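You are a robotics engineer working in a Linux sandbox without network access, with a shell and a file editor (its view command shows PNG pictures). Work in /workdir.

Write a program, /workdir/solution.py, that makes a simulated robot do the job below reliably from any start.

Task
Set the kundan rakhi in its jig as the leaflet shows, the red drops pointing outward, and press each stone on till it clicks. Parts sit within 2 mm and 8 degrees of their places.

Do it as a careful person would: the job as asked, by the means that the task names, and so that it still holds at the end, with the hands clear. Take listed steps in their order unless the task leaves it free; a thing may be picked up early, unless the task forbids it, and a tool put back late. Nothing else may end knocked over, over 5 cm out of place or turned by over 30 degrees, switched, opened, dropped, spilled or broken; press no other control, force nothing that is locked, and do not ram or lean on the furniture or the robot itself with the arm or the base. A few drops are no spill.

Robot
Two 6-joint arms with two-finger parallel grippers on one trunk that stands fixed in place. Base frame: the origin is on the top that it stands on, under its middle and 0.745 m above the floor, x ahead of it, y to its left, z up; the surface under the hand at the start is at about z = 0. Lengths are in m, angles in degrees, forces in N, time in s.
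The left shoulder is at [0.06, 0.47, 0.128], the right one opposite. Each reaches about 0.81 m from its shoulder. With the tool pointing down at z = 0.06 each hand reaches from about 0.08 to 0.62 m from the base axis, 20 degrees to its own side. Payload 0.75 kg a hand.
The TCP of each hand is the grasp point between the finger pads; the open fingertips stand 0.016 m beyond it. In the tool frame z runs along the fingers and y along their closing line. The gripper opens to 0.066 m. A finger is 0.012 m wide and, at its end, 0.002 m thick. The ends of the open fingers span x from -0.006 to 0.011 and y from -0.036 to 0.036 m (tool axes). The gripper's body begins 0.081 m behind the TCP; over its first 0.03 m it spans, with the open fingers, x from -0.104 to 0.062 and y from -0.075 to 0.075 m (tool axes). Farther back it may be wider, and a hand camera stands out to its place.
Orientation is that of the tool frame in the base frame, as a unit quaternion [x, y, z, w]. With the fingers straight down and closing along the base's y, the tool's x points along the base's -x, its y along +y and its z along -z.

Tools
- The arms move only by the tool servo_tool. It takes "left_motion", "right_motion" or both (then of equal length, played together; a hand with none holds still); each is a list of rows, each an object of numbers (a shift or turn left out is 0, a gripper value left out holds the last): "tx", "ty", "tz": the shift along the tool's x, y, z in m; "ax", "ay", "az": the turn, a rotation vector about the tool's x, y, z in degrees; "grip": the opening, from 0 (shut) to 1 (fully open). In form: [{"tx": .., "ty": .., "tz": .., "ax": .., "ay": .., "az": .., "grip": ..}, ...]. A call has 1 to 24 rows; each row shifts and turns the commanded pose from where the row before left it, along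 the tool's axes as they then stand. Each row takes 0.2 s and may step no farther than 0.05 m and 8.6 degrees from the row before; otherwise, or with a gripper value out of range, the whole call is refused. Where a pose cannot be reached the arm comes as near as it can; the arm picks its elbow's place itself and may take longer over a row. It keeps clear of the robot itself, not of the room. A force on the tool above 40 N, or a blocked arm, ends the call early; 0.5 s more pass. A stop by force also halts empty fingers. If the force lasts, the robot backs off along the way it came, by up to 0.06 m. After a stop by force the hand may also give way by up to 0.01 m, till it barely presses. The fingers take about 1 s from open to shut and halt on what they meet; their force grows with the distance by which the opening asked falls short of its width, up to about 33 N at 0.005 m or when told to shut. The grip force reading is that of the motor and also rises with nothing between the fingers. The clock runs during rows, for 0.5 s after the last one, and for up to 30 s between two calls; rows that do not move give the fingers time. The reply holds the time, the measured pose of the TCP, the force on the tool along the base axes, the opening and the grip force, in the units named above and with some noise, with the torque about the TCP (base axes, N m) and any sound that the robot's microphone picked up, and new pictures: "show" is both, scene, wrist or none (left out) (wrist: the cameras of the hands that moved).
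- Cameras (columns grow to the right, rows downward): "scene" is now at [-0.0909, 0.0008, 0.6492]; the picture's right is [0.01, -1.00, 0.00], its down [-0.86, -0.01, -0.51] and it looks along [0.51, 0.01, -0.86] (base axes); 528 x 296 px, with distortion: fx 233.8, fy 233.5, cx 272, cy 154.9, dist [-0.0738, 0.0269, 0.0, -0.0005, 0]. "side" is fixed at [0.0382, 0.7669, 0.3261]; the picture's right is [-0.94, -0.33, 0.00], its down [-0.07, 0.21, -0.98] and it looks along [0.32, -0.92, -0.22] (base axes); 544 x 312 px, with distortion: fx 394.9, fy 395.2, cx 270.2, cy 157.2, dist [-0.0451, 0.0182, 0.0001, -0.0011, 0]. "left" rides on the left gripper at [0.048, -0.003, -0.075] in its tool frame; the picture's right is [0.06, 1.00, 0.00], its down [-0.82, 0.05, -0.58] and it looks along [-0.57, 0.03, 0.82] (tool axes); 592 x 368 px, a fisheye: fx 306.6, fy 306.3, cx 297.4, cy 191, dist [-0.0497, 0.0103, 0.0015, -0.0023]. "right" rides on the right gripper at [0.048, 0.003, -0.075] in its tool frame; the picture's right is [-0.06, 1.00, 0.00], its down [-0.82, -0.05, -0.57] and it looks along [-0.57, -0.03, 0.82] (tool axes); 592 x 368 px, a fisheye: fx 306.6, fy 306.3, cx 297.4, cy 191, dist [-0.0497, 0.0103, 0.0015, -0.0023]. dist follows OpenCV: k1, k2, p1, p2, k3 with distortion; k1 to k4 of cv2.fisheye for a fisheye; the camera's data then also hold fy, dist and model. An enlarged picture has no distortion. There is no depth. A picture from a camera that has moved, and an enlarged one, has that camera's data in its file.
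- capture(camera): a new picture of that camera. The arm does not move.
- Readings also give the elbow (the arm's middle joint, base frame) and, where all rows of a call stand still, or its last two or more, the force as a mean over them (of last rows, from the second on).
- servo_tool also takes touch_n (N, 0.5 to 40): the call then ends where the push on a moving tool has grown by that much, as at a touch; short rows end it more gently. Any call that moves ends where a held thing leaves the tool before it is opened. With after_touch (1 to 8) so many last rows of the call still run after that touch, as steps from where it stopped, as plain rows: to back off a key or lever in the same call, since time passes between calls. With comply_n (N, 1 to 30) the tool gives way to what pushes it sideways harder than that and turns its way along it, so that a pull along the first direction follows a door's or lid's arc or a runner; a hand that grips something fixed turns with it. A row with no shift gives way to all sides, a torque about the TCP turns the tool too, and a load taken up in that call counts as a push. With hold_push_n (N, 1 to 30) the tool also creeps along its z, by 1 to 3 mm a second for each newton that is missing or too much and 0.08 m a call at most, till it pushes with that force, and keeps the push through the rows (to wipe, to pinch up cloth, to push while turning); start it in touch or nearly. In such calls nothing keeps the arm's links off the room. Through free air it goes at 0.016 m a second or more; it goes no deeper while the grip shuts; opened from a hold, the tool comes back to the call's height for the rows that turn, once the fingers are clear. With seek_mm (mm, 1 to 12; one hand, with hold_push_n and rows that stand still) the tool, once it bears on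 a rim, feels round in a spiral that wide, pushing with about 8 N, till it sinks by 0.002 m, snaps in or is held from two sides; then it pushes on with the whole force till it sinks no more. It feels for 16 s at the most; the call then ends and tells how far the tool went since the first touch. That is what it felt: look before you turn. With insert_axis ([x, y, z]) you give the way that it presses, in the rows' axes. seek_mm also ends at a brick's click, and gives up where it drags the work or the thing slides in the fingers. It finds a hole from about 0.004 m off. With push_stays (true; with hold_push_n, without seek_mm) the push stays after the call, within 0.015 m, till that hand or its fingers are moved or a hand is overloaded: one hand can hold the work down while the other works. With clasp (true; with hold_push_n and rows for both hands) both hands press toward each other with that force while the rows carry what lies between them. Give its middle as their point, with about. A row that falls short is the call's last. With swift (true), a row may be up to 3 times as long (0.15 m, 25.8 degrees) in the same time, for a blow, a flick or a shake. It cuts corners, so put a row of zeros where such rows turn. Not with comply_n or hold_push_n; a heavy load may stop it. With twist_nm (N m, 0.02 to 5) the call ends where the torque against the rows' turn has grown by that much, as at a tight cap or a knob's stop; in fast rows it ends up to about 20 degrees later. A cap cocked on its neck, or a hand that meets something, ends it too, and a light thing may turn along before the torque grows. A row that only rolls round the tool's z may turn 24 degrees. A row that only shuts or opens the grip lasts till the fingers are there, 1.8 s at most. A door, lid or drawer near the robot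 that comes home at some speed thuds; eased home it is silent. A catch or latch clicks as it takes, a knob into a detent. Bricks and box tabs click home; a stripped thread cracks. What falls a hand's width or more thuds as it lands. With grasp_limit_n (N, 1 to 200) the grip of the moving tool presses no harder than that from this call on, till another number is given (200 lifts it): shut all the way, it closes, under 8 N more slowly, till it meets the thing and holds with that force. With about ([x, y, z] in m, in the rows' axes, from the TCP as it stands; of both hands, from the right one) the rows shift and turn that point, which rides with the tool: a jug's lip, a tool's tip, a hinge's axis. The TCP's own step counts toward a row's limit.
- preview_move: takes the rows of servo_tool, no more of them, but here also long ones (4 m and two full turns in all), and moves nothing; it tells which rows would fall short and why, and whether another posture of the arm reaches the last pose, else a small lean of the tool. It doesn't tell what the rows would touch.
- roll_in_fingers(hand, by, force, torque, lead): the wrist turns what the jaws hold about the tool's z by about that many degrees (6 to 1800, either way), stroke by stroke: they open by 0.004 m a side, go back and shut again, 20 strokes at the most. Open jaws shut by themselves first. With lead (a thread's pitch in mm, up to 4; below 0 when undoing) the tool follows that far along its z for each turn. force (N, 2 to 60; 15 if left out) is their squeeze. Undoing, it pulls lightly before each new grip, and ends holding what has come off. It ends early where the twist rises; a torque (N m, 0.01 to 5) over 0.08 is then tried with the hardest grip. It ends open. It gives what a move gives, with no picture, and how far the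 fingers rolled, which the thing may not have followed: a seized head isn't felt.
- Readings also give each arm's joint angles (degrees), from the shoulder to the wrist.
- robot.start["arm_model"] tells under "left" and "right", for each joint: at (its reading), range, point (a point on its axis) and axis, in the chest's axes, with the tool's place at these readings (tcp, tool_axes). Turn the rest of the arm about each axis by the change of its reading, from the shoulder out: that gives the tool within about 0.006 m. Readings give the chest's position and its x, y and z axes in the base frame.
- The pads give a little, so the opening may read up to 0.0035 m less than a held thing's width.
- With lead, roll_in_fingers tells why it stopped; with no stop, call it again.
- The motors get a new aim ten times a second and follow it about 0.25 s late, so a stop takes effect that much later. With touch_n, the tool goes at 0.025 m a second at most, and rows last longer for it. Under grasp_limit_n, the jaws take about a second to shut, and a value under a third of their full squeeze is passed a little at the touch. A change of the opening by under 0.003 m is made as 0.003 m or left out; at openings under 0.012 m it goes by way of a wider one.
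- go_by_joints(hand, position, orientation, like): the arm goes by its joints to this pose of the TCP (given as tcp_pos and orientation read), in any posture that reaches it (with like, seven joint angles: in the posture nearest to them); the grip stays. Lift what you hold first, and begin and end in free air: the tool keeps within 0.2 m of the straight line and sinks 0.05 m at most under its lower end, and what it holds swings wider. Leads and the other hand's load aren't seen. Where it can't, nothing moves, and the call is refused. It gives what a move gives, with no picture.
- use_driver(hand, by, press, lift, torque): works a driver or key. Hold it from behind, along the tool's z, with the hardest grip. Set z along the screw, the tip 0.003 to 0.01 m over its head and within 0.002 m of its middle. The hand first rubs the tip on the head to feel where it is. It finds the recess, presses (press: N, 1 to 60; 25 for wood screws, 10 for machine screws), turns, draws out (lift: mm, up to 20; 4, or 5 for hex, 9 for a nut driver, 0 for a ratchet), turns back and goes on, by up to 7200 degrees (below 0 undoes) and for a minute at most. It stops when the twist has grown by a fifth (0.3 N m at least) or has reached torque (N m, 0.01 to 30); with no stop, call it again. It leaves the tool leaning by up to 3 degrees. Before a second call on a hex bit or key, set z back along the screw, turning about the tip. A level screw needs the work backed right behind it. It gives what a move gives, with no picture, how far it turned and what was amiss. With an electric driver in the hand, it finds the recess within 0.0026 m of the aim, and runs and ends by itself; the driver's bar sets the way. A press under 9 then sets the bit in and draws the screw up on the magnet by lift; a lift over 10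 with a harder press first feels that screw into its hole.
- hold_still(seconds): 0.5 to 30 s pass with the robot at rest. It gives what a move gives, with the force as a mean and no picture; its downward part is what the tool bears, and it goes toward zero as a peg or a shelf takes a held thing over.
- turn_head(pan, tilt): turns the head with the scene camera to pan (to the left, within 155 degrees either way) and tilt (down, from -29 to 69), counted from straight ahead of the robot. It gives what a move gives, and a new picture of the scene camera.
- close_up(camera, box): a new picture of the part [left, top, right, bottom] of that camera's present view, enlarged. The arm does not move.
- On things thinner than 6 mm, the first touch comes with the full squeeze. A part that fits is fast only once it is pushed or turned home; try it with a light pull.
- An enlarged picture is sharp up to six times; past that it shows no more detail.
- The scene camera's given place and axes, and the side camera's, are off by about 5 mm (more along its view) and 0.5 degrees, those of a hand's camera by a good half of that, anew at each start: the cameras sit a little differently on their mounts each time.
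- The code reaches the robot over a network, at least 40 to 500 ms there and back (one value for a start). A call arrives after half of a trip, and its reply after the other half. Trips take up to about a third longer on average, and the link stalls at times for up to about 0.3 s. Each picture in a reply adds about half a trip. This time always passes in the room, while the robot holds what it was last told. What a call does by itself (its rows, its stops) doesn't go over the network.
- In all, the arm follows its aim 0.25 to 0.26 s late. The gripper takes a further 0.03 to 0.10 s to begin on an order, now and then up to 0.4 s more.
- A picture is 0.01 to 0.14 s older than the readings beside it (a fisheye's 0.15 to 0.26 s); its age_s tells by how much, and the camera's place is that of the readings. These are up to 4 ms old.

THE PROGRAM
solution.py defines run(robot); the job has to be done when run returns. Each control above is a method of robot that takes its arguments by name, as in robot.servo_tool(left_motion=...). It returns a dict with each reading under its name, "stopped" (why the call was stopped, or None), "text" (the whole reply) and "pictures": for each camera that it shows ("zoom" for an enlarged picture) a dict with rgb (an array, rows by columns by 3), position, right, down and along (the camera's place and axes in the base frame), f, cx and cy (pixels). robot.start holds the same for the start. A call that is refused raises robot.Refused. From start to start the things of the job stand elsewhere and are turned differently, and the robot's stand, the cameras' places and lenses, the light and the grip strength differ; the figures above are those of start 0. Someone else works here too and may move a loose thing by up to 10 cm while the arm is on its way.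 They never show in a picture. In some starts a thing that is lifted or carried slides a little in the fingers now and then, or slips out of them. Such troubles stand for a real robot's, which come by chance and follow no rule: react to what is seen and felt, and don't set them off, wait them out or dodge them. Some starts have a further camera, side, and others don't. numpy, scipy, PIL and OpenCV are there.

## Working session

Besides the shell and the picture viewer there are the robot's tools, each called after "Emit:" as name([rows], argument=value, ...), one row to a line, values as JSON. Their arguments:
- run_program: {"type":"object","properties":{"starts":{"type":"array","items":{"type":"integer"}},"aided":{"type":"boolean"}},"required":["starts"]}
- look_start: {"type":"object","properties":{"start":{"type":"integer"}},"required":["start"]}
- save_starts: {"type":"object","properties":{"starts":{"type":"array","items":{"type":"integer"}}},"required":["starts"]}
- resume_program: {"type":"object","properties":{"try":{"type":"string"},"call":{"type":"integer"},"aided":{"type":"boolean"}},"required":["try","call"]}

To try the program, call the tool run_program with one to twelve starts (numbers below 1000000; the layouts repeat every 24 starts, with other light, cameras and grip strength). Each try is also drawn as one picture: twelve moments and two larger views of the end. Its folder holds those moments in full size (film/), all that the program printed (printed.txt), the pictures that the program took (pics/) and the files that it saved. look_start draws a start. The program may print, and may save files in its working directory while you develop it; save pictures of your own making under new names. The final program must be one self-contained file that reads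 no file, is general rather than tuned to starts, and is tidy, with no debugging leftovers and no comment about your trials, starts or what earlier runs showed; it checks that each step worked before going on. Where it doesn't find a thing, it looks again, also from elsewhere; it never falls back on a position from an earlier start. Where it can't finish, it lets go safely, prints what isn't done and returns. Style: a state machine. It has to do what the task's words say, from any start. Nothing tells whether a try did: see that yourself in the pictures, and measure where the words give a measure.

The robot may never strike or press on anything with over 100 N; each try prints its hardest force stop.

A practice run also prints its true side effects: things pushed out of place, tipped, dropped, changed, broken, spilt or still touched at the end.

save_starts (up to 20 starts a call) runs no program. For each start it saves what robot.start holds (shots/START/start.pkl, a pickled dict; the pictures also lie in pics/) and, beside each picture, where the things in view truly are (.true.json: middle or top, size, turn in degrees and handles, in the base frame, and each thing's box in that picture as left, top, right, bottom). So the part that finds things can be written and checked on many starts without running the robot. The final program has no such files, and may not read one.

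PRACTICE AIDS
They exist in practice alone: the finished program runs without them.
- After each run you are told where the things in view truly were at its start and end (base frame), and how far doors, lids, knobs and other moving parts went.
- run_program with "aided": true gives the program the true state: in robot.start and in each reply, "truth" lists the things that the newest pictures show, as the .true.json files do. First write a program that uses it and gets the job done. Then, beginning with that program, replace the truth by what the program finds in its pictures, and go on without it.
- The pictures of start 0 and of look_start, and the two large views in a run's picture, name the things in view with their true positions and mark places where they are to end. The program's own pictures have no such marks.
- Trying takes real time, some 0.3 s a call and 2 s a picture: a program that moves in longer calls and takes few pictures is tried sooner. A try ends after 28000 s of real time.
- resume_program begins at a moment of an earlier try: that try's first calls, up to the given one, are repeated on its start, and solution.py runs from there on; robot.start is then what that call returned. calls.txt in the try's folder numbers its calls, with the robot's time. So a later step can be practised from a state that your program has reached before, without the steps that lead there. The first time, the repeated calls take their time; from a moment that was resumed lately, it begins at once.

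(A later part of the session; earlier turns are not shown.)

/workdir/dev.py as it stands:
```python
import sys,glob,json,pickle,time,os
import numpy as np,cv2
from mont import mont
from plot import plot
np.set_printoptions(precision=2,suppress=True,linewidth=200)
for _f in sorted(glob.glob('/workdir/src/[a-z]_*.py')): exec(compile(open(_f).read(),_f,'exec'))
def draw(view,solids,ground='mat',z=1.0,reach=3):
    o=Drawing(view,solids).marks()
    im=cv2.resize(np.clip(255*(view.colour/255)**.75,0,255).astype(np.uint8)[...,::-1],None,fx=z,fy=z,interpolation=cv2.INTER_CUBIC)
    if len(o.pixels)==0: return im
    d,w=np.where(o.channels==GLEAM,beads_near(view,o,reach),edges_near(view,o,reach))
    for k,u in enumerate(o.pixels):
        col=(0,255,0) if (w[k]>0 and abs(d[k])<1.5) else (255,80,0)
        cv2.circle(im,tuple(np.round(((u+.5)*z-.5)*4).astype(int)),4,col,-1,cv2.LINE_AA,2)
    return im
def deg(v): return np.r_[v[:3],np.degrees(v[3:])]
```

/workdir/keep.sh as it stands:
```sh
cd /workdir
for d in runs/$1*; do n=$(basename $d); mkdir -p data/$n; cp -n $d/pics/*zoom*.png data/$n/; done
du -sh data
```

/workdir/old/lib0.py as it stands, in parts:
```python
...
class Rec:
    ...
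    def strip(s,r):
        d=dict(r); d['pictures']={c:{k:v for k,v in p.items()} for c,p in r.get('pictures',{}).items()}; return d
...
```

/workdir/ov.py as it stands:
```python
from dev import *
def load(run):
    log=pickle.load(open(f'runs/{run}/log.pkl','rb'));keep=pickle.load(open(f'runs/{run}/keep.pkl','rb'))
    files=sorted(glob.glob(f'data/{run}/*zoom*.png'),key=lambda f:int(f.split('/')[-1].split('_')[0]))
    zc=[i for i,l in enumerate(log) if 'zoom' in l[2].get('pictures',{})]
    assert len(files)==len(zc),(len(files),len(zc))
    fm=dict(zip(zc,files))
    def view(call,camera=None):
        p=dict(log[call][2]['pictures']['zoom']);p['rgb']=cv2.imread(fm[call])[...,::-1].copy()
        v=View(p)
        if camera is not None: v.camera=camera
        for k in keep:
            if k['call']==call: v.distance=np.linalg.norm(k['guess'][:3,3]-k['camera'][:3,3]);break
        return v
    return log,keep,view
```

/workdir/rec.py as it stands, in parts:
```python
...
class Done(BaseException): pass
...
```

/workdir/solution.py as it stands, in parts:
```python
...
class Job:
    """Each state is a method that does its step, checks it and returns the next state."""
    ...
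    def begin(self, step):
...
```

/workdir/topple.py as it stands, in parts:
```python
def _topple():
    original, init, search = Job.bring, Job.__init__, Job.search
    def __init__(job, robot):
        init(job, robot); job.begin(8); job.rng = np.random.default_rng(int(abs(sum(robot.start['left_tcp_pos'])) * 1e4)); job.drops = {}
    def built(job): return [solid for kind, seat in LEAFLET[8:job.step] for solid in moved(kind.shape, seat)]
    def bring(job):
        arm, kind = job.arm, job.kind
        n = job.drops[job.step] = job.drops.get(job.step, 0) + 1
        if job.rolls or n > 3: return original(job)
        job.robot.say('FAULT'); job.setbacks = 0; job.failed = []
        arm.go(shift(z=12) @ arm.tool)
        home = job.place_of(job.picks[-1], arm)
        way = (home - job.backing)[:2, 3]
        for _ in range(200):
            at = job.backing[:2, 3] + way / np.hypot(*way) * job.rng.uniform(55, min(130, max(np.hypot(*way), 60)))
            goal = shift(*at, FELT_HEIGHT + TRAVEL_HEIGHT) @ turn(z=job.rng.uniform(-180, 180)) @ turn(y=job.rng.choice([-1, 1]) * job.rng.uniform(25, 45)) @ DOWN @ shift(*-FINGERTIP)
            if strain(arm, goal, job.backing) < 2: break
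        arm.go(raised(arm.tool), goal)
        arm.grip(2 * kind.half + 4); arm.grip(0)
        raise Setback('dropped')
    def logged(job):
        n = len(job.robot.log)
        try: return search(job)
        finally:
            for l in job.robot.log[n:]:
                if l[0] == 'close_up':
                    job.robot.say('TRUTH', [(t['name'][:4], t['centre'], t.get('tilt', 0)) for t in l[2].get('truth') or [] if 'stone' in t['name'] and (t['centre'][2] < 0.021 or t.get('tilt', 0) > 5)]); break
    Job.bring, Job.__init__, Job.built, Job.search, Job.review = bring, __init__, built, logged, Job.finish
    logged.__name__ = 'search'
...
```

```bash
cd /workdir && cp solution.py old/final_044.py; python3 - <<'E'
s=open('topple.py').read()
s=s.replace("    Job.bring, Job.__init__","""    begin = Job.begin
    def limited(job, step):
        begin(job, step)
        if len(job.robot.log) > 750: raise Done()
    def no_survey(job):
        if job.rolls: raise Done()
        return survey(job)
    survey = Job.survey; no_survey.__name__ = 'survey'
    Job.begin, Job.survey = limited, no_survey
    Job.bring, Job.__init__""")
open('topple.py','w').write(s)
E
cat rec.py | head -60; cat src/[a-z]_*.py rec.py topple.py > solution.py; python3 -m py_compile solution.py
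```

```text
import pickle, os, sys, types
np.set_printoptions(precision=2, suppress=True, linewidth=200)
RESUME = None
STOP_AT = 99
class Done(BaseException): pass
class _P(pickle.Pickler):
    def persistent_id(s, o):
        if isinstance(o, Rec): return 'robot'
        if isinstance(o, type) and globals().get(o.__name__) is o and o.__name__ in ('Arm', 'Chain', 'Patch', 'Solid', 'Kind', 'Calibration'): return o.__name__
class Rec:
    def __init__(s, robot):
        s._r = robot; s.start = robot.start; s.Refused = robot.Refused; s.note = None; s.base = 0
        if RESUME: s.start = pickle.load(open(f'/workdir/runs/{RESUME[0]}/log.pkl', 'rb'))[0][2]; s.base = RESUME[1]
        s.log = [('start', {}, s.start, None)]; s.out = open('notes.txt', 'w'); s.now = robot.start.get('t', 0); s.keep = []; s.states = []
    def __getattr__(s, n):
        f = getattr(s._r, n)
        def g(**kw):
            r = f(**kw); d = dict(r)
            d['pictures'] = {c: {k: v for k, v in p.items() if k != 'rgb'} for c, p in r.get('pictures', {}).items()}
            s.log.append((n, kw, d, s.note)); s.now = r.get('t', s.now); return r
        return g
    def say(s, *a):
        print('[%d %.0fs]' % (s.base + len(s.log) - 1, s.now), *a, file=s.out, flush=True)
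    def mark(s, job, state):
        import io
        if job.step >= STOP_AT: raise Done
        s.say(state.__name__, job.step, job.kind.name if job.step < 13 else '')
        lens = [a.__dict__.pop('lens') for a in job.arms]
        b = io.BytesIO(); _P(b).dump(job.__dict__); s.states.append((s.base + len(s.log) - 1, state.__name__, b.getvalue()))
        for a, l in zip(job.arms, lens): a.lens = l
    def resume(s, job):
        import io
        if not RESUME: return None
        st = [x for x in pickle.load(open(f'/workdir/runs/{RESUME[0]}/states.pkl', 'rb')) if x[0] == RESUME[1]]
        st = [x for x in st if x[1] == RESUME[2]] or st
        u = type('U', (pickle.Unpickler,), dict(persistent_load=lambda _, n: s if n == 'robot' else globals()[n]))
        fresh = job.arms
        job.__dict__.update(u(io.BytesIO(st[0][2])).load())
        for a, f in zip(job.arms, fresh): a.__dict__ = {**f.__dict__, **a.__dict__}
        return getattr(job, RESUME[2])
    def sighted(s, job, view, guess, fit):
        f = sys._getframe(2); names = []
        while f.f_code.co_name != 'run': names.append(f.f_code.co_name); f = f.f_back
        tag = '/'.join(n.replace('sight_', '') for n in names[::-1] if n != 'sight_part')
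        s.say('  ', tag, deg(vector_of(inverse(guess) @ fit.pose)), round(fit.support, 2), fit.edges)
        a = job.arm
        s.keep.append(dict(tag=tag, call=len(s.log) - 1, side=a.side, camera=view.camera, tool=a.tool, width=a.width, guess=guess, pose=fit.pose, support=fit.support, edges=fit.edges, kind=job.kind.name if job.step < 13 else None, backing=job.backing, step=job.step, held=job.held))
    def save(s):
        pickle.dump(s.log, open('log.pkl', 'wb')); pickle.dump(s.keep, open('keep.pkl', 'wb')); pickle.dump(s.states, open('states.pkl', 'wb'))
def deg(v): return np.r_[v[:3], np.degrees(v[3:])]
```

View /workdir/runs/044_start747/film.png

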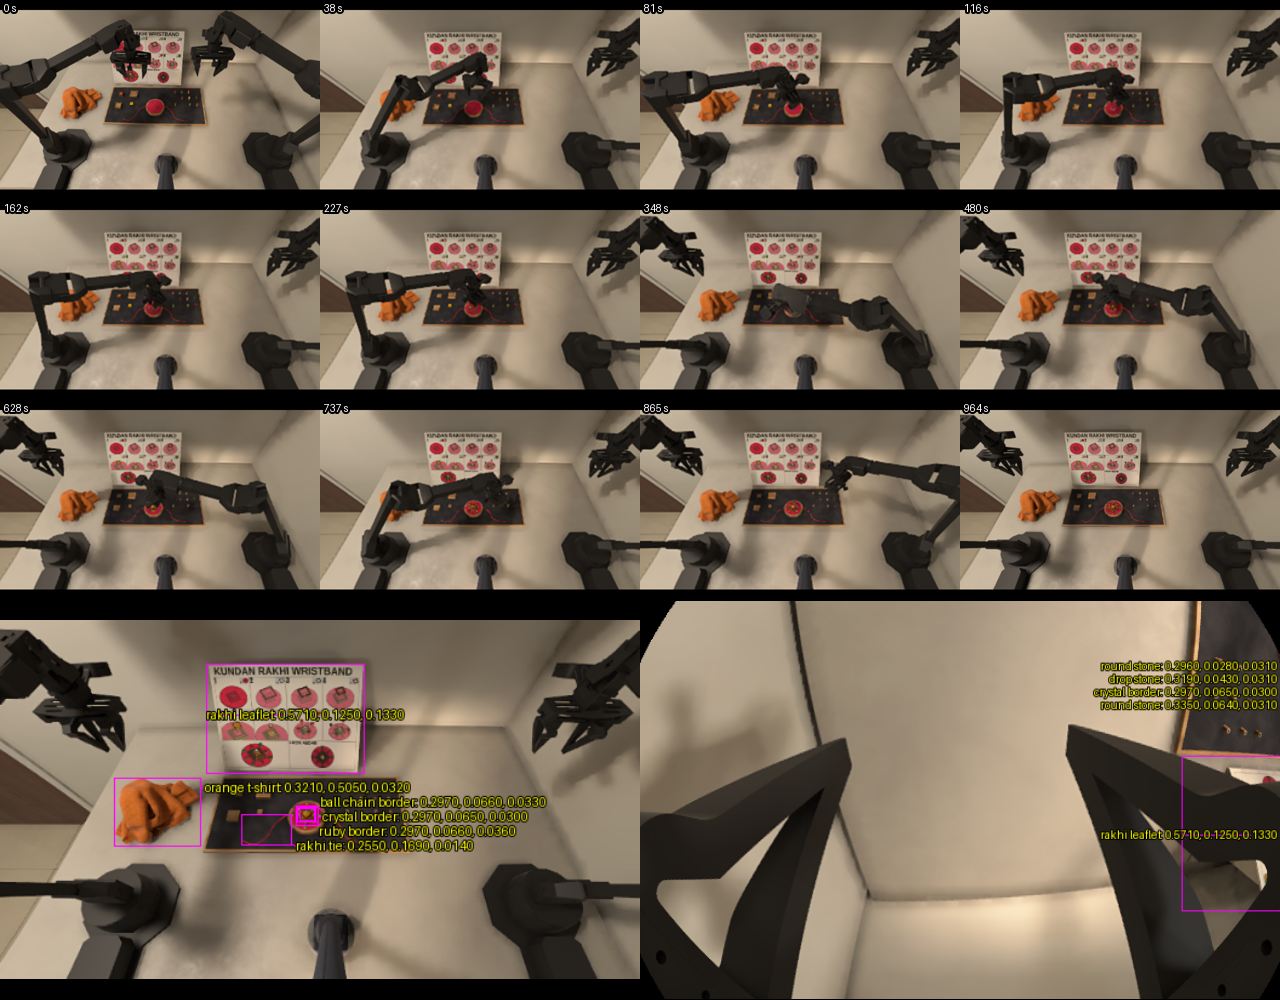

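Emit:
run_program(starts=[3,4,5,6], aided=true)

```text
start 3: the program ran to its end; ended at 1466 s after 886 calls; force stops 0; side effects: none; picture: runs/045_start3/film.png
truly, at the start (base frame, m): crystal border middle [0.385, 0.195, 0.023], turned -90.0 degrees; ball chain border middle [0.303, 0.27, 0.023], turned -90.0 degrees; ruby border middle [0.385, 0.27, 0.023], turned -90.0 degrees; centre tile middle [0.315, 0.197, 0.022], turned -90.0 degrees; drop stone middle [0.408, -0.045, 0.024], turned 0.0 degrees; drop stone middle [0.408, -0.125, 0.024], turned 0.0 degrees; drop stone middle [0.364, -0.085, 0.024], turned 0.0 degrees; drop stone middle [0.32, -0.165, 0.024], turned 0.0 degrees; round stone middle [0.405, -0.085, 0.024], turned -90.0 degrees; round stone middle [0.361, -0.165, 0.024], turned -90.0 degrees; round stone middle [0.317, -0.045, 0.024], turned -90.0 degrees; round stone middle [0.317, -0.125, 0.024], turned -90.0 degrees; round stone middle [0.361, -0.125, 0.024], turned -90.0 degrees; rakhi backing middle [0.298, 0.065, 0.034], turned -90.0 degrees; rakhi tie middle [0.255, 0.169, 0.014]; rakhi board middle [0.323, 0.065, 0.014], turned -90.0 degrees
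truly, at the end (base frame, m): crystal border middle [0.385, 0.194, 0.023], turned -90.0 degrees; ball chain border middle [0.303, 0.269, 0.023], turned -90.0 degrees; ruby border middle [0.385, 0.269, 0.023], turned -90.0 degrees; centre tile middle [0.315, 0.196, 0.022], turned -90.0 degrees; drop stone middle [0.408, -0.046, 0.024], turned 0.0 degrees; drop stone middle [0.408, -0.126, 0.024], turned 0.0 degrees; drop stone middle [0.276, 0.042, 0.031], turned -141.0 degrees; drop stone middle [0.32, -0.166, 0.024], turned 0.0 degrees; round stone middle [0.297, 0.025, 0.031], turned 41.0 degrees; round stone middle [0.368, 0.051, 0.015], turned -135.0 degrees; round stone middle [0.336, 0.061, 0.031], turned 180.0 degrees; round stone middle [0.3, 0.1, 0.031], turned -91.0 degrees; round stone middle [0.362, -0.126, 0.024], turned -90.0 degrees; rakhi backing middle [0.299, 0.063, 0.034], turned -93.0 degrees; rakhi board middle [0.324, 0.063, 0.014], turned -90.0 degrees; rakhi tie middle [0.257, -0.039, 0.014]
Step 9: dropped
Step 9: dropped
Step 10: dropped
Step 10: the green stone is not between the fingers
Step 10: the green stone has slid in the fingers
Step 11: dropped
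Step 11: the green stone is not found along its way
Step 11: dropped
Step 11: something is in the hand's way
Step 11: the hand does not get to its place
Step 11: something is in the hand's way
Step 12: dropped

start 4: the program ran to its end; ended at 1561 s after 858 calls; force stops 0; side effects: none; picture: runs/045_start4/film.png
truly, at the start (base frame, m): crystal border middle [0.335, -0.005, 0.023], turned -90.0 degrees; ball chain border middle [0.253, 0.07, 0.023], turned -90.0 degrees; ruby border middle [0.335, 0.07, 0.023], turned -90.0 degrees; centre tile middle [0.265, -0.003, 0.022], turned -90.0 degrees; drop stone middle [0.358, -0.245, 0.024], turned 0.0 degrees; drop stone middle [0.358, -0.325, 0.024], turned 0.0 degrees; drop stone middle [0.314, -0.285, 0.024], turned 0.0 degrees; drop stone middle [0.27, -0.365, 0.024], turned 0.0 degrees; round stone middle [0.355, -0.285, 0.024], turned -90.0 degrees; round stone middle [0.311, -0.365, 0.024], turned -90.0 degrees; round stone middle [0.267, -0.245, 0.024], turned -90.0 degrees; round stone middle [0.267, -0.325, 0.024], turned -90.0 degrees; round stone middle [0.311, -0.325, 0.024], turned -90.0 degrees; rakhi tie middle [0.208, -0.237, 0.014]; rakhi backing middle [0.248, -0.135, 0.034], turned -90.0 degrees; orange t-shirt middle [0.271, 0.304, 0.032], its own corners (two of the hem, then the upper outer ends) [[0.192, 0.3, 0.001], [0.264, 0.308, 0.001], [0.32, 0.206, 0.001], [0.216, 0.381, 0.001]], the middle of its top edge [0.355, 0.282, 0.005], 20% lying open
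truly, at the end (base frame, m): crystal border middle [0.335, -0.005, 0.023], turned -90.0 degrees; ball chain border middle [0.253, 0.07, 0.023], turned -90.0 degrees; ruby border middle [0.335, 0.07, 0.023], turned -90.0 degrees; centre tile middle [0.265, -0.003, 0.022], turned -90.0 degrees; drop stone middle [0.226, -0.156, 0.031], turned -136.0 degrees; drop stone middle [0.358, -0.325, 0.024], turned 0.0 degrees; drop stone middle [0.314, -0.285, 0.024], turned 0.0 degrees; drop stone middle [0.27, -0.365, 0.024], turned 0.0 degrees; round stone middle [0.404, -0.164, 0.004], turned -44.0 degrees; round stone middle [0.247, -0.172, 0.031], turned -138.0 degrees; round stone middle [0.285, -0.136, 0.031], turned -135.0 degrees; round stone middle [0.249, -0.098, 0.031], turned -90.0 degrees; round stone middle [0.311, -0.325, 0.024], turned -90.0 degrees; orange t-shirt middle [0.271, 0.304, 0.032], its own corners (two of the hem, then the upper outer ends) [[0.192, 0.3, 0.001], [0.264, 0.308, 0.001], [0.32, 0.206, 0.001], [0.216, 0.381, 0.001]], the middle of its top edge [0.355, 0.282, 0.005], 20% lying open; rakhi tie middle [0.207, -0.238, 0.014]; rakhi backing middle [0.248, -0.135, 0.034], turned -91.0 degrees
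Step 9: dropped
Step 9: dropped
Step 9: dropped
Step 10: dropped
Step 10: dropped
Step 11: dropped
Step 12: dropped
Step 12: dropped
Step 13: dropped
Step 13: the green stone is not found along its way
Step 13: the green stone is not on its stand
Step 13: the green stone is not found along its way
Step 13: no green stone is seen within reach
Step 13: no green stone is seen within reach
Step 13: no green stone is seen within reach
Step 13: no green stone is seen within reach
Step 13: no green stone is seen within reach
Step 13: no green stone is seen within reach
Step 13: no green stone is seen within reach
Step 13: no green stone is seen within reach
Not done: green stone

start 5: the program ran to its end; ended at 1493 s after 865 calls; force stops 0; side effects: none; picture: runs/045_start5/film.png
truly, at the start (base frame, m): crystal border middle [0.385, 0.095, 0.023], turned -90.0 degrees; ball chain border middle [0.303, 0.17, 0.023], turned -90.0 degrees; ruby border middle [0.385, 0.17, 0.023], turned -90.0 degrees; centre tile middle [0.315, 0.097, 0.022], turned -90.0 degrees; drop stone middle [0.408, -0.145, 0.024], turned 0.0 degrees; drop stone middle [0.408, -0.225, 0.024], turned 0.0 degrees; drop stone middle [0.364, -0.185, 0.024], turned 0.0 degrees; drop stone middle [0.32, -0.265, 0.024], turned 0.0 degrees; round stone middle [0.405, -0.185, 0.024], turned -90.0 degrees; round stone middle [0.361, -0.265, 0.024], turned -90.0 degrees; round stone middle [0.317, -0.145, 0.024], turned -90.0 degrees; round stone middle [0.317, -0.225, 0.024], turned -90.0 degrees; round stone middle [0.361, -0.225, 0.024], turned -90.0 degrees; rakhi tie middle [0.255, 0.069, 0.014]; rakhi backing middle [0.298, -0.035, 0.034], turned -90.0 degrees; rakhi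 board middle [0.323, -0.035, 0.014], turned -90.0 degrees
truly, at the end (base frame, m): crystal border middle [0.385, 0.095, 0.023], turned -90.0 degrees; ball chain border middle [0.303, 0.17, 0.023], turned -90.0 degrees; ruby border middle [0.385, 0.17, 0.023], turned -90.0 degrees; centre tile middle [0.315, 0.097, 0.022], turned -90.0 degrees; drop stone middle [0.408, -0.145, 0.024], turned 0.0 degrees; drop stone middle [0.408, -0.225, 0.024], turned 0.0 degrees; drop stone middle [0.277, -0.057, 0.031], turned -133.0 degrees; drop stone middle [0.32, -0.265, 0.024], turned 0.0 degrees; round stone middle [0.405, -0.185, 0.024], turned -90.0 degrees; round stone middle [0.361, -0.265, 0.024], turned -90.0 degrees; round stone middle [0.307, -0.09, 0.015], turned -45.0 degrees; round stone middle [0.336, -0.034, 0.031], turned -89.0 degrees; round stone middle [0.361, -0.225, 0.024], turned -90.0 degrees; rakhi backing middle [0.299, -0.035, 0.034], turned -89.0 degrees; rakhi board middle [0.323, -0.035, 0.014], turned -90.0 degrees; rakhi tie middle [0.255, 0.069, 0.014]
Step 9: dropped
Step 9: dropped
Step 10: dropped
Step 10: something is in the hand's way
Step 11: dropped
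Step 11: dropped
Step 11: dropped
Step 11: something is in the hand's way
Step 11: something is in the hand's way
Step 11: something is in the hand's way
Step 11: the green stone is not between the fingers
Step 11: the green stone is not found along its way

start 6: the program ran to its end; ended at 965 s after 619 calls; force stops 0; side effects: none; picture: runs/045_start6/film.png
truly, at the start (base frame, m): crystal border middle [0.385, 0.095, 0.023], turned -90.0 degrees; ball chain border middle [0.303, 0.17, 0.023], turned -90.0 degrees; ruby border middle [0.385, 0.17, 0.023], turned -90.0 degrees; centre tile middle [0.315, 0.097, 0.022], turned -90.0 degrees; drop stone middle [0.408, -0.145, 0.024], turned 0.0 degrees; drop stone middle [0.408, -0.225, 0.024], turned 0.0 degrees; drop stone middle [0.364, -0.185, 0.024], turned 0.0 degrees; drop stone middle [0.32, -0.265, 0.024], turned 0.0 degrees; round stone middle [0.405, -0.185, 0.024], turned -90.0 degrees; round stone middle [0.361, -0.265, 0.024], turned -90.0 degrees; round stone middle [0.317, -0.145, 0.024], turned -90.0 degrees; round stone middle [0.317, -0.225, 0.024], turned -90.0 degrees; round stone middle [0.361, -0.225, 0.024], turned -90.0 degrees; rakhi tie middle [0.255, 0.069, 0.014]; rakhi backing middle [0.298, -0.035, 0.034], turned -90.0 degrees; rakhi board middle [0.323, -0.035, 0.014], turned -90.0 degrees
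truly, at the end (base frame, m): crystal border middle [0.385, 0.095, 0.023], turned -90.0 degrees; ball chain border middle [0.303, 0.17, 0.023], turned -90.0 degrees; ruby border middle [0.385, 0.17, 0.023], turned -90.0 degrees; centre tile middle [0.315, 0.097, 0.022], turned -90.0 degrees; drop stone middle [0.408, -0.145, 0.024], turned 0.0 degrees; drop stone middle [0.408, -0.225, 0.024], turned 0.0 degrees; drop stone middle [0.275, -0.056, 0.031], turned -136.0 degrees; drop stone middle [0.32, -0.266, 0.024], turned -21.0 degrees; round stone middle [0.261, -0.034, 0.031], turned -93.0 degrees; round stone middle [0.296, -0.072, 0.031], turned -93.0 degrees; round stone middle [0.3, 0.002, 0.031], turned -90.0 degrees; round stone middle [0.335, -0.037, 0.031], turned 88.0 degrees; round stone middle [0.361, -0.225, 0.024], turned -90.0 degrees; orange t-shirt middle [0.321, 0.405, 0.032], its own corners (two of the hem, then the upper outer ends) [[0.242, 0.4, 0.001], [0.314, 0.408, 0.001], [0.37, 0.306, 0.001], [0.266, 0.481, 0.001]], the middle of its top edge [0.405, 0.382, 0.005], 20% lying open; rakhi tie middle [0.254, -0.136, 0.013]
Step 9: dropped
Step 9: the hand does not get to its place
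Step 10: dropped
Step 10: the hand does not get to its place
Step 10: something is in the hand's way
Step 11: dropped
Step 12: dropped
Step 13: dropped
```

```bash
cd /workdir; sh keep.sh 045 >/dev/null 2>&1; cat > show2.py <<'E'
import sys,re
for run in sys.argv[1:]:
    print('\n==',run,end=''); t=''
    for l in open(f'runs/{run}/notes.txt'):
        if 'TRUTH' in l: T=re.findall(r"\('(\w)\w+', \[(\S+), (\S+), \S+\], (\d+)\)",l); t='/'.join(x[3] for x in T)
        elif 'stroke' in l: print(f' s{t}',end='')
        elif 'SETBACK' in l:
            m=l.split('SETBACK')[1].strip()
            print('\n'+l.split()[0]+' drop' if m=='dropped' else f' {l.split()[0]} {m[-22:]}]',end='')
        elif ' fallen ' in l: print(f" take{t}({l.split('cost')[1].split()[0]})",end='')
        elif ' release ' in l: print(' OK',end='')
E
python3 show2.py 045_start3 045_start4 045_start5 045_start6; echo; python3 x16.py 045_start3 045_start4 045_start5 045_start6 | cut -c1-130 | grep -E ' (8|9).->'
```

```text
== 045_start3
[56 drop take0(0.9)
[86 drop s146 s90 take0(2.1) OK
[209 drop s180 s145 [244 ot between the fingers] s145 s180 s90 s90 s90 take0(0.1) [364 as slid in the fingers] OK
[400 drop [485 ot found along its way]
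[508 drop s180/180 s180/180 [554 g is in the hand's way] [580 s not get to its place] [590 g is in the hand's way] s180/90 s90/90 take90/0(6.5) OK
[724 drop s145/90 s145/90 s144/90 s90/90 s180/90 s90/90 s90/90 take0/90(4.9) OK
== 045_start4
[52 drop take0(1.2)
[74 drop take0(0.0)
[94 drop s146 s180 s129 s180 s90 s90 s90 s90 s90 s90 take0(2.3) OK
[278 drop take0(0.1)
[308 drop s90 s90 take0(0.0) OK
[384 drop s180 s90 take0(0.0) OK
[469 drop take0(0.0)
[499 drop s90 s90 s90 s145 s90 take0(0.0) OK
[629 drop [711 ot found along its way] [722 ne is not on its stand] [800 ot found along its way] [809 e is seen within reach] [816 e is seen within reach] [823 e is seen within reach] [830 e is seen within reach] [837 e is seen within reach] [844 e is seen within reach] [851 e is seen within reach] [858 e is seen within reach]
== 045_start5
[52 drop take0(0.0)
[87 drop s146 s90 take0(0.1) OK
[167 drop s180 s94 s94 s180 s90 s180 s90 s145 s90 s156 s134 s90 [388 g is in the hand's way] s90 take0(0.0) OK
[469 drop take0(0.0)
[490 drop take0(0.0)
[510 drop s90 s146 s90 [562 g is in the hand's way] [572 g is in the hand's way] [590 g is in the hand's way] s90 s90 s123 s127 [728 ot between the fingers] s121 [864 ot found along its way]
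== 045_start6
[53 drop s180 s90 take0(4.3) [108 s not get to its place] take0(12.0) OK
[179 drop s90 take0(0.0) [249 s not get to its place] take0(0.0) [257 g is in the hand's way] take0(0.1) OK
[316 drop s90 take0(0.0) OK
[400 drop s145 s180 s180 s90 take0(0.0) OK
[537 drop s145 s145 s90 take0(0.0) OK
3 116 red  90->  0 sup 0.81 0.68 z.d -1.0 floor -14.6 [-5.6 -0.4  4.5] [12.3 -1.7  8.6] moved 13 0
3 288 gre  90-> 90 sup 0.79 0.73 z.d -0.9 floor -14.9 [-6.1  0.5  4.7] [ 8.8  0.9 10.2] moved -1 1
3 302 gre  90-> 90 sup 0.73 0.71 z.d -1.0 floor -16.1 [-5.6  1.5  5.7] [ 9.3 -0.  12.9] moved 0 0
3 315 gre  90->  0 sup 0.73 0.70 z.d -1.0 floor -14.8 [-5.6  1.1  4.5] [10.5  0.5  7.5] moved 11 0
3 624 gre  90->  0 sup 0.73 0.70 z.d -1.0 floor -13.6 [-6.3 -0.9  2.9] [12.9  0.5  8.6] moved 9 2
3 741 gre  90-> 90 sup 0.66 0.69 z.d -0.5 floor -13.8 [-6.2 -0.8  3.3] [11.6 -0.6  6.3] moved 11 -6
3 793 gre  90->180 sup 0.74 0.69 z.d -1.0 floor -13.8 [-6.5 -0.8  2.8] [12.4 -0.2 12. ] moved -7 2
3 826 gre  90-> 90 sup 0.69 0.53 z.d -1.0 floor -13.6 [-6.8 -1.6  3.5] [12.5 -2.  12.3] moved 0 0
3 839 gre  90->  0 sup 0.70 0.73 z.d -1.0 floor -14.6 [-6.4 -1.   4.6] [12.3 -0.6 10.8] moved 9 -3
4 161 red  90-> 90 sup 0.80 0.77 z.d -1.0 floor -15.7 [-6.2 -0.2  5.4] [ 9.7 -0.9 12.2] moved 0 0
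4 174 red  90-> 90 sup 0.82 0.75 z.d -1.0 floor -14.0 [-5.4  1.   3.2] [ 9.7  0.3 10.8] moved 0 0
4 187 red  90-> 90 sup 0.80 0.70 z.d -0.9 floor -14.2 [-5.5 -0.6  4.1] [10.   0.  11.2] moved 1 -0
4 201 red  90-> 90 sup 0.82 0.75 z.d -0.9 floor -16.5 [-5.8 -0.2  6.2] [ 9.2 -1.6 13.5] moved 0 0
4 215 red  90-> 90 sup 0.80 0.74 z.d -1.0 floor -14.8 [-6.7 -0.   3.9] [ 9.4 -0.7 12.4] moved 0 0
4 228 red  90->  0 sup 0.81 0.84 z.d -1.0 floor -14.6 [-5.1  0.   3.1] [10.2 -1.9 10.5] moved 8 -0
4 323 gre  90-> 90 sup 0.87 0.76 z.d -0.9 floor -16.4 [-5.1 -0.8  6.1] [10.8 -1.9 10.9] moved 19 24
4 335 gre  90->  0 sup 0.74 0.67 z.d -1.0 floor -13.7 [-4.7  0.   3.3] [11.   0.9  8.5] moved 13 1
4 412 gre  90->  0 sup 0.71 0.73 z.d -1.0 floor -13.9 [-6.4 -0.4  3.5] [10.7 -0.4  8.6] moved 9 1
4 515 gre  90-> 90 sup 0.75 0.64 z.d -1.0 floor -14.1 [-5.8 -0.6  3.7] [ 9.6  0.1 12.5] moved 0 0
4 527 gre  90-> 90 sup 0.74 0.66 z.d -1.0 floor -14.2 [-5.4 -0.2  4.3] [ 7.5 -1.  12.4] moved 0 0
4 540 gre  90->145 sup 0.73 0.70 z.d -1.0 floor -13.6 [-4.6 -0.2  3.1] [10.4  0.4 10.8] moved -5 1
4 567 gre  90->  0 sup 0.67 0.67 z.d -1.0 floor -14.2 [-4.3  0.2  4.1] [12.   0.9 11.6] moved 12 3
5 115 red  90->  0 sup 0.82 0.75 z.d -0.9 floor -18.9 [-5.5  0.8  8.9] [10.8  1.2 12.5] moved 12 5
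5 197 gre  94-> 94 sup 0.90 0.69 z.d -1.0 floor -14.7 [-4.9 -0.3  3.3] [ 9.6 -1.1 12. ] moved 0 0
5 217 gre  94->180 sup 0.85 0.54 z.d -1.0 floor -14.7 [-5.6 -0.2  4.3] [ 9.4 -1.5 11.7] moved -8 -0
5 245 gre  90->180 sup 0.81 0.68 z.d -1.0 floor -15.6 [-5.4  1.2  5. ] [10.1  0.6 11.6] moved -6 -1
5 271 gre  90->145 sup 0.80 0.70 z.d -1.0 floor -15.2 [-5.2 -0.1  4.8] [10.  -0.5 11.8] moved -4 -1
5 295 gre  90->156 sup 0.80 0.68 z.d -1.0 floor -14.7 [-5.2  0.5  4.2] [ 9.4  0.8 10.5] moved -9 -0
5 338 gre  90-> 90 sup 0.75 0.65 z.d -1.0 floor -15.1 [-4.7  0.2  5.1] [11.6 -1.2  9. ] moved 9 29
5 401 gre  90->  0 sup 0.89 0.64 z.d -1.0 floor -14.8 [-5.7 -0.4  4.5] [10.8 -0.2  9.2] moved 14 -2
5 526 gre  90->146 sup 0.72 0.61 z.d -1.0 floor -14.9 [-5.5 -0.2  3.4] [ 9.9  0.4 11. ] moved -10 2
5 552 gre  90-> 90 sup 0.89 0.59 z.d -1.0 floor -14.2 [-5.7  1.   3.8] [9.9 0.3 8.4] moved 14 6
5 607 gre  90-> 90 sup 0.83 0.67 z.d -0.5 floor -15.4 [-5.4  0.5  5. ] [10.2 -1.3  9.7] moved 12 7
5 626 gre  90->123 sup 0.81 0.63 z.d +0.5 floor -18.2 [-5.2  0.1  8.1] [10.3 -0.4 14.2] moved 9 1
6 84 red  90->  0 sup 0.75 0.74 z.d -1.0 floor -16.8 [-5.3 -0.3  5.9] [10.6 -2.  11.9] moved 11 0
6 226 gre  90->  0 sup 0.86 0.71 z.d -1.0 floor -14.4 [-5.9  0.4  4.3] [10.7  1.7  9.7] moved 13 0
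6 334 gre  90->  0 sup 0.82 0.77 z.d -1.0 floor -14.3 [-6.7 -0.3  4.4] [11.9 -0.1  9.7] moved 12 -1
6 459 gre  90->  0 sup 0.80 0.69 z.d -1.0 floor -14.2 [-5.2  0.5  3.6] [10.4 -1.6  8.9] moved 13 -0
6 578 gre  90->  0 sup 0.74 0.74 z.d -1.0 floor -13.3 [-5.5 -1.   2.2] [12.3  0.6  8.3] moved 9 0
```

```bash
cd /workdir && sed -n '/^\[629/,/^\[816/p' runs/045_start4/notes.txt | grep -v -E 'search 1|TRUTH \[\]' | cut -c1-150 | head -40; echo; sed -n '/^\[400/,/^\[515/p' runs/045_start3/notes.txt | grep -v -E 'search 1|TRUTH \[\]' | cut -c1-150 | head -50
```

```text
[629 1126s] SETBACK dropped
[629 1126s] recover 12 green stone
[639 1144s] TRUTH [('roun', [0.404, -0.164, 0.004], 0)]
[647 1161s] TRUTH [('roun', [0.404, -0.164, 0.004], 0)]
[651 1170s]    logged/search [-8.03  9.21  7.16 -3.16 -0.53 38.25] 0.62 83
[652 1170s]    logged/search/find_part/is_loose/backing [ 0.12 -0.86  0.67 -0.26 -0.1   0.3 ] 0.75 318
[656 1179s] TRUTH [('roun', [0.404, -0.164, 0.004], 0)]
[664 1197s] TRUTH [('roun', [0.404, -0.164, 0.004], 0)]
[672 1215s] TRUTH [('roun', [0.404, -0.164, 0.004], 0)]
[681 1238s] TRUTH [('roun', [0.404, -0.164, 0.004], 0)]
[687 1250s] TRUTH [('roun', [0.404, -0.164, 0.004], 0)]
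[695 1268s] TRUTH [('roun', [0.404, -0.164, 0.004], 0)]
[703 1286s] TRUTH [('roun', [0.404, -0.164, 0.004], 0)]
[711 1305s] TRUTH [('roun', [0.404, -0.164, 0.004], 0)]
[711 1305s] SETBACK the green stone is not found along its way
[711 1305s] recover 12 green stone
[712 1308s] survey 12 green stone
[720 1319s]   jig [ 246.88 -134.04   19.  ] 29
[720 1319s] choose 12 green stone
[720 1319s]   plan right 0.0 9.7 [ 309.65 -322.33   19.  ] tilt 0
[720 1319s] locate 12 green stone
[722 1325s]    locate [ 0.37 -1.68  1.44 -0.14 -0.01  0.66] 0.65 102
[722 1325s] SETBACK the green stone is not on its stand
[722 1325s] recover 12 green stone
[731 1343s] TRUTH [('roun', [0.404, -0.164, 0.004], 0)]
[739 1360s] TRUTH [('roun', [0.404, -0.164, 0.004], 0)]
[747 1378s] TRUTH [('roun', [0.404, -0.164, 0.004], 0)]
[755 1396s] TRUTH [('roun', [0.404, -0.164, 0.004], 0)]
[763 1415s] TRUTH [('roun', [0.404, -0.164, 0.004], 0)]
[768 1428s] TRUTH [('roun', [0.404, -0.164, 0.004], 0)]
[776 1447s] TRUTH [('roun', [0.404, -0.164, 0.004], 0)]
[784 1467s] TRUTH [('roun', [0.404, -0.164, 0.004], 0)]
[792 1485s] TRUTH [('roun', [0.404, -0.164, 0.004], 0)]
[800 1504s] TRUTH [('roun', [0.404, -0.164, 0.004], 0)]
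[800 1504s] SETBACK the green stone is not found along its way
[800 1504s] recover 12 green stone
[801 1508s] survey 12 green stone
[809 1518s]   jig [ 247.08 -131.47   19.  ] 25
[809 1518s] choose 12 green stone
[809 1518s] SETBACK no green stone is seen within reach

[400 670s] SETBACK dropped
[400 670s] recover 10 green stone
[413 699s] TRUTH [('roun', [0.383, 0.005, 0.014], 180)]
[421 716s] TRUTH [('roun', [0.383, 0.005, 0.014], 180)]
[429 731s] TRUTH [('roun', [0.383, 0.005, 0.014], 180)]
[437 747s] TRUTH [('roun', [0.383, 0.005, 0.014], 180)]
[443 759s] TRUTH [('roun', [0.383, 0.005, 0.014], 180)]
[452 778s] TRUTH [('roun', [0.383, 0.005, 0.014], 180)]
[460 794s] TRUTH [('roun', [0.383, 0.005, 0.014], 180)]
[468 809s] TRUTH [('roun', [0.383, 0.005, 0.014], 180)]
[474 821s]    logged/search [-2.09 -0.02  8.24 -0.1  -1.33  1.4 ] 0.54 85
[475 821s]    logged/search/find_part/is_loose/backing [ 1.56 -0.77  0.03 -0.17 -0.29 -1.93] 0.8 330
[477 825s] TRUTH [('roun', [0.383, 0.005, 0.014], 180)]
[485 842s] TRUTH [('roun', [0.383, 0.005, 0.014], 180)]
[485 842s] SETBACK the green stone is not found along its way
[485 842s] recover 10 green stone
[486 844s] survey 10 green stone
[494 855s]   jig [296.09  60.56  19.  ] 22
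[494 855s] choose 10 green stone
[494 855s]   plan right 6.5 1.6 [ 361.34 -167.02   19.  ] tilt 16
[494 855s] locate 10 green stone
[496 861s]    locate [-1.99 -2.6   1.46 -0.15  0.1   3.44] 0.85 126
[496 861s] take 10 green stone
[498 863s]    take/correct_part [ 0.08 -0.51  0.08 -0.09 -0.01 -1.21] 0.76 218
[502 867s]   settled 1 [-1.84  1.75  0.06] [ 0.41 -0.01 -0.15] 388
[503 867s]    take/correct_part [-0.03  0.07  0.25 -0.08  0.08 -0.53] 0.75 242
[504 869s]    width -0.8 sunk 0.6
[504 869s] bring 10 green stone
[504 869s] FAULT
[508 878s] SETBACK dropped
[508 878s] recover 10 green stone
[516 891s]    logged/search [ -0.07   0.59   0.12  -2.36 179.87   0.02] 0.94 101
[516 891s] TRUTH [('roun', [0.369, 0.018, 0.014], 180), ('roun', [0.383, 0.005, 0.014], 180)]
[516 891s] roll 10 green stone
[519 901s]    roll/correct_part [-0.1  -0.41  0.61  0.13 -0.2   0.48] 0.97 143
[528 912s]   settled 1.3 [-1.57  0.22 -5.83] [-1.67  0.71  0.17] 580
[529 913s]    stroke [ 2.17 -2.19 -3.62] lean 180 tilt 0
[529 913s] recover 10 green stone
[535 926s]    logged/search [   0.15   -0.26    0.25   -8.13 -179.8     0.58] 0.94 100
[535 926s] TRUTH [('roun', [0.367, 0.024, 0.014], 180), ('roun', [0.383, 0.005, 0.014], 180)]
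[535 926s] roll 10 green stone
[538 936s]    roll/correct_part [-0.31 -0.55  0.56 -0.19 -0.23 -0.3 ] 0.97 143
[542 941s]   settled 1 [-1.58  0.25  0.26] [-0.53 -0.67  0.14] 576
[543 943s]    stroke [-0.91  2.46  1.22] lean 180 tilt 0
[543 943s] recover 10 green stone
[549 956s]    logged/search [ -3.36   7.75   0.06  45.37 173.88   0.29] 0.92 98
[549 956s] TRUTH [('roun', [0.367, 0.024, 0.014], 180), ('roun', [0.372, 0.013, 0.015], 90)]
[549 956s] roll 10 green stone
[552 965s]    roll/correct_part [ 0.16 -0.79  0.71  0.32 -0.16  0.82] 0.88 130
[554 969s] SETBACK something is in the hand's way
```

```bash
cd /workdir && cat lost.py | head -30; cat keep.sh; ls runs/045_start4/pics | tail -8; ls runs/045_start4/film | tail -4; cat runs/045_start4/pics/$(ls runs/045_start4/pics | grep json | tail -1) | cut -c1-400
```

```text
from ov import *
KEY={'white stone': 'round stone', 'green stone': 'round stone', 'red drop stone': 'drop stone'}
def cases(*prefixes):
    for p in prefixes:
        for run in sorted(glob.glob(f'runs/{p}*')):
            run=run[5:]
            if not os.path.exists(f'runs/{run}/recs.pkl'): continue
            log,keep,view=load(run)
            for r in pickle.load(open(f'runs/{run}/recs.pkl','rb')):
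                kind=LEAFLET[r['step']][0];r['kind']=kind;r['name']=f"{run[:3]}_{run[9:]}:{r['step']}"
                B=[t for l in log for t in (l[2].get('truth') or []) if t['name']=='rakhi backing'][-1]
                c=[t for v in r['views'] for t in v['truth'] if t['name']==KEY.get(kind.name,kind.name)]
                r['t']=min(c,key=lambda t:np.linalg.norm((np.array(t['centre'])-B['centre'])*1000+r['backing'][:3,3]+[0,0,4]-r['true']))
                def get(i,r=r,view=view):
                    w=r['views'][i];v=view(w['call'],w['camera']);v.distance=np.linalg.norm(w['place']-w['camera'][:3,3]);return v,moved(finger_shape(w['width']),w['tool']),w['place']
                r['get']=get
                r['built']=[s for kk,se in LEAFLET[:r['step'] if r['on_jig'] else 0][:4] for s in moved(untraced(kk.shape),r['backing']@se)]
                yield r
if __name__=='__main__':
    ims=[]
    for r in cases(*sys.argv[1:]):
        v,_,_=r['get'](2);im=cv2.resize(v.colour[...,::-1].astype(np.uint8),(230,230),interpolation=cv2.INTER_AREA)
        cv2.putText(im,f"{r['name']} tilt {r['t']['tilt']}",(3,14),0,.5,(255,255,255),1);ims.append(im)
    while len(ims)%6: ims.append(ims[0]*0)
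    cv2.imwrite('pics/lost.png',np.vstack([np.hstack(ims[i:i+6]) for i in range(0,len(ims),6)]))
cd /workdir
for d in runs/$1*; do n=$(basename $d); mkdir -p data/$n; cp -n $d/pics/*zoom*.png data/$n/; done
du -sh data
916_zoom.json
916_zoom.png
917_zoom.json
917_zoom.png
918_zoom.json
918_zoom.png
919_zoom.json
919_zoom.png
08_1149s.png
09_1518s.png
10_1541s.png
11_1561s.png
{"position": [-0.0722, -0.0001, 0.676], "right": [-0.0008, -1.0, 0.0], "down": [-0.6424, 0.0005, -0.7664], "along": [0.7664, -0.0006, -0.6424], "f": 739.1, "cx": 282.2, "cy": -76.2, "age_s": 0.034}
```

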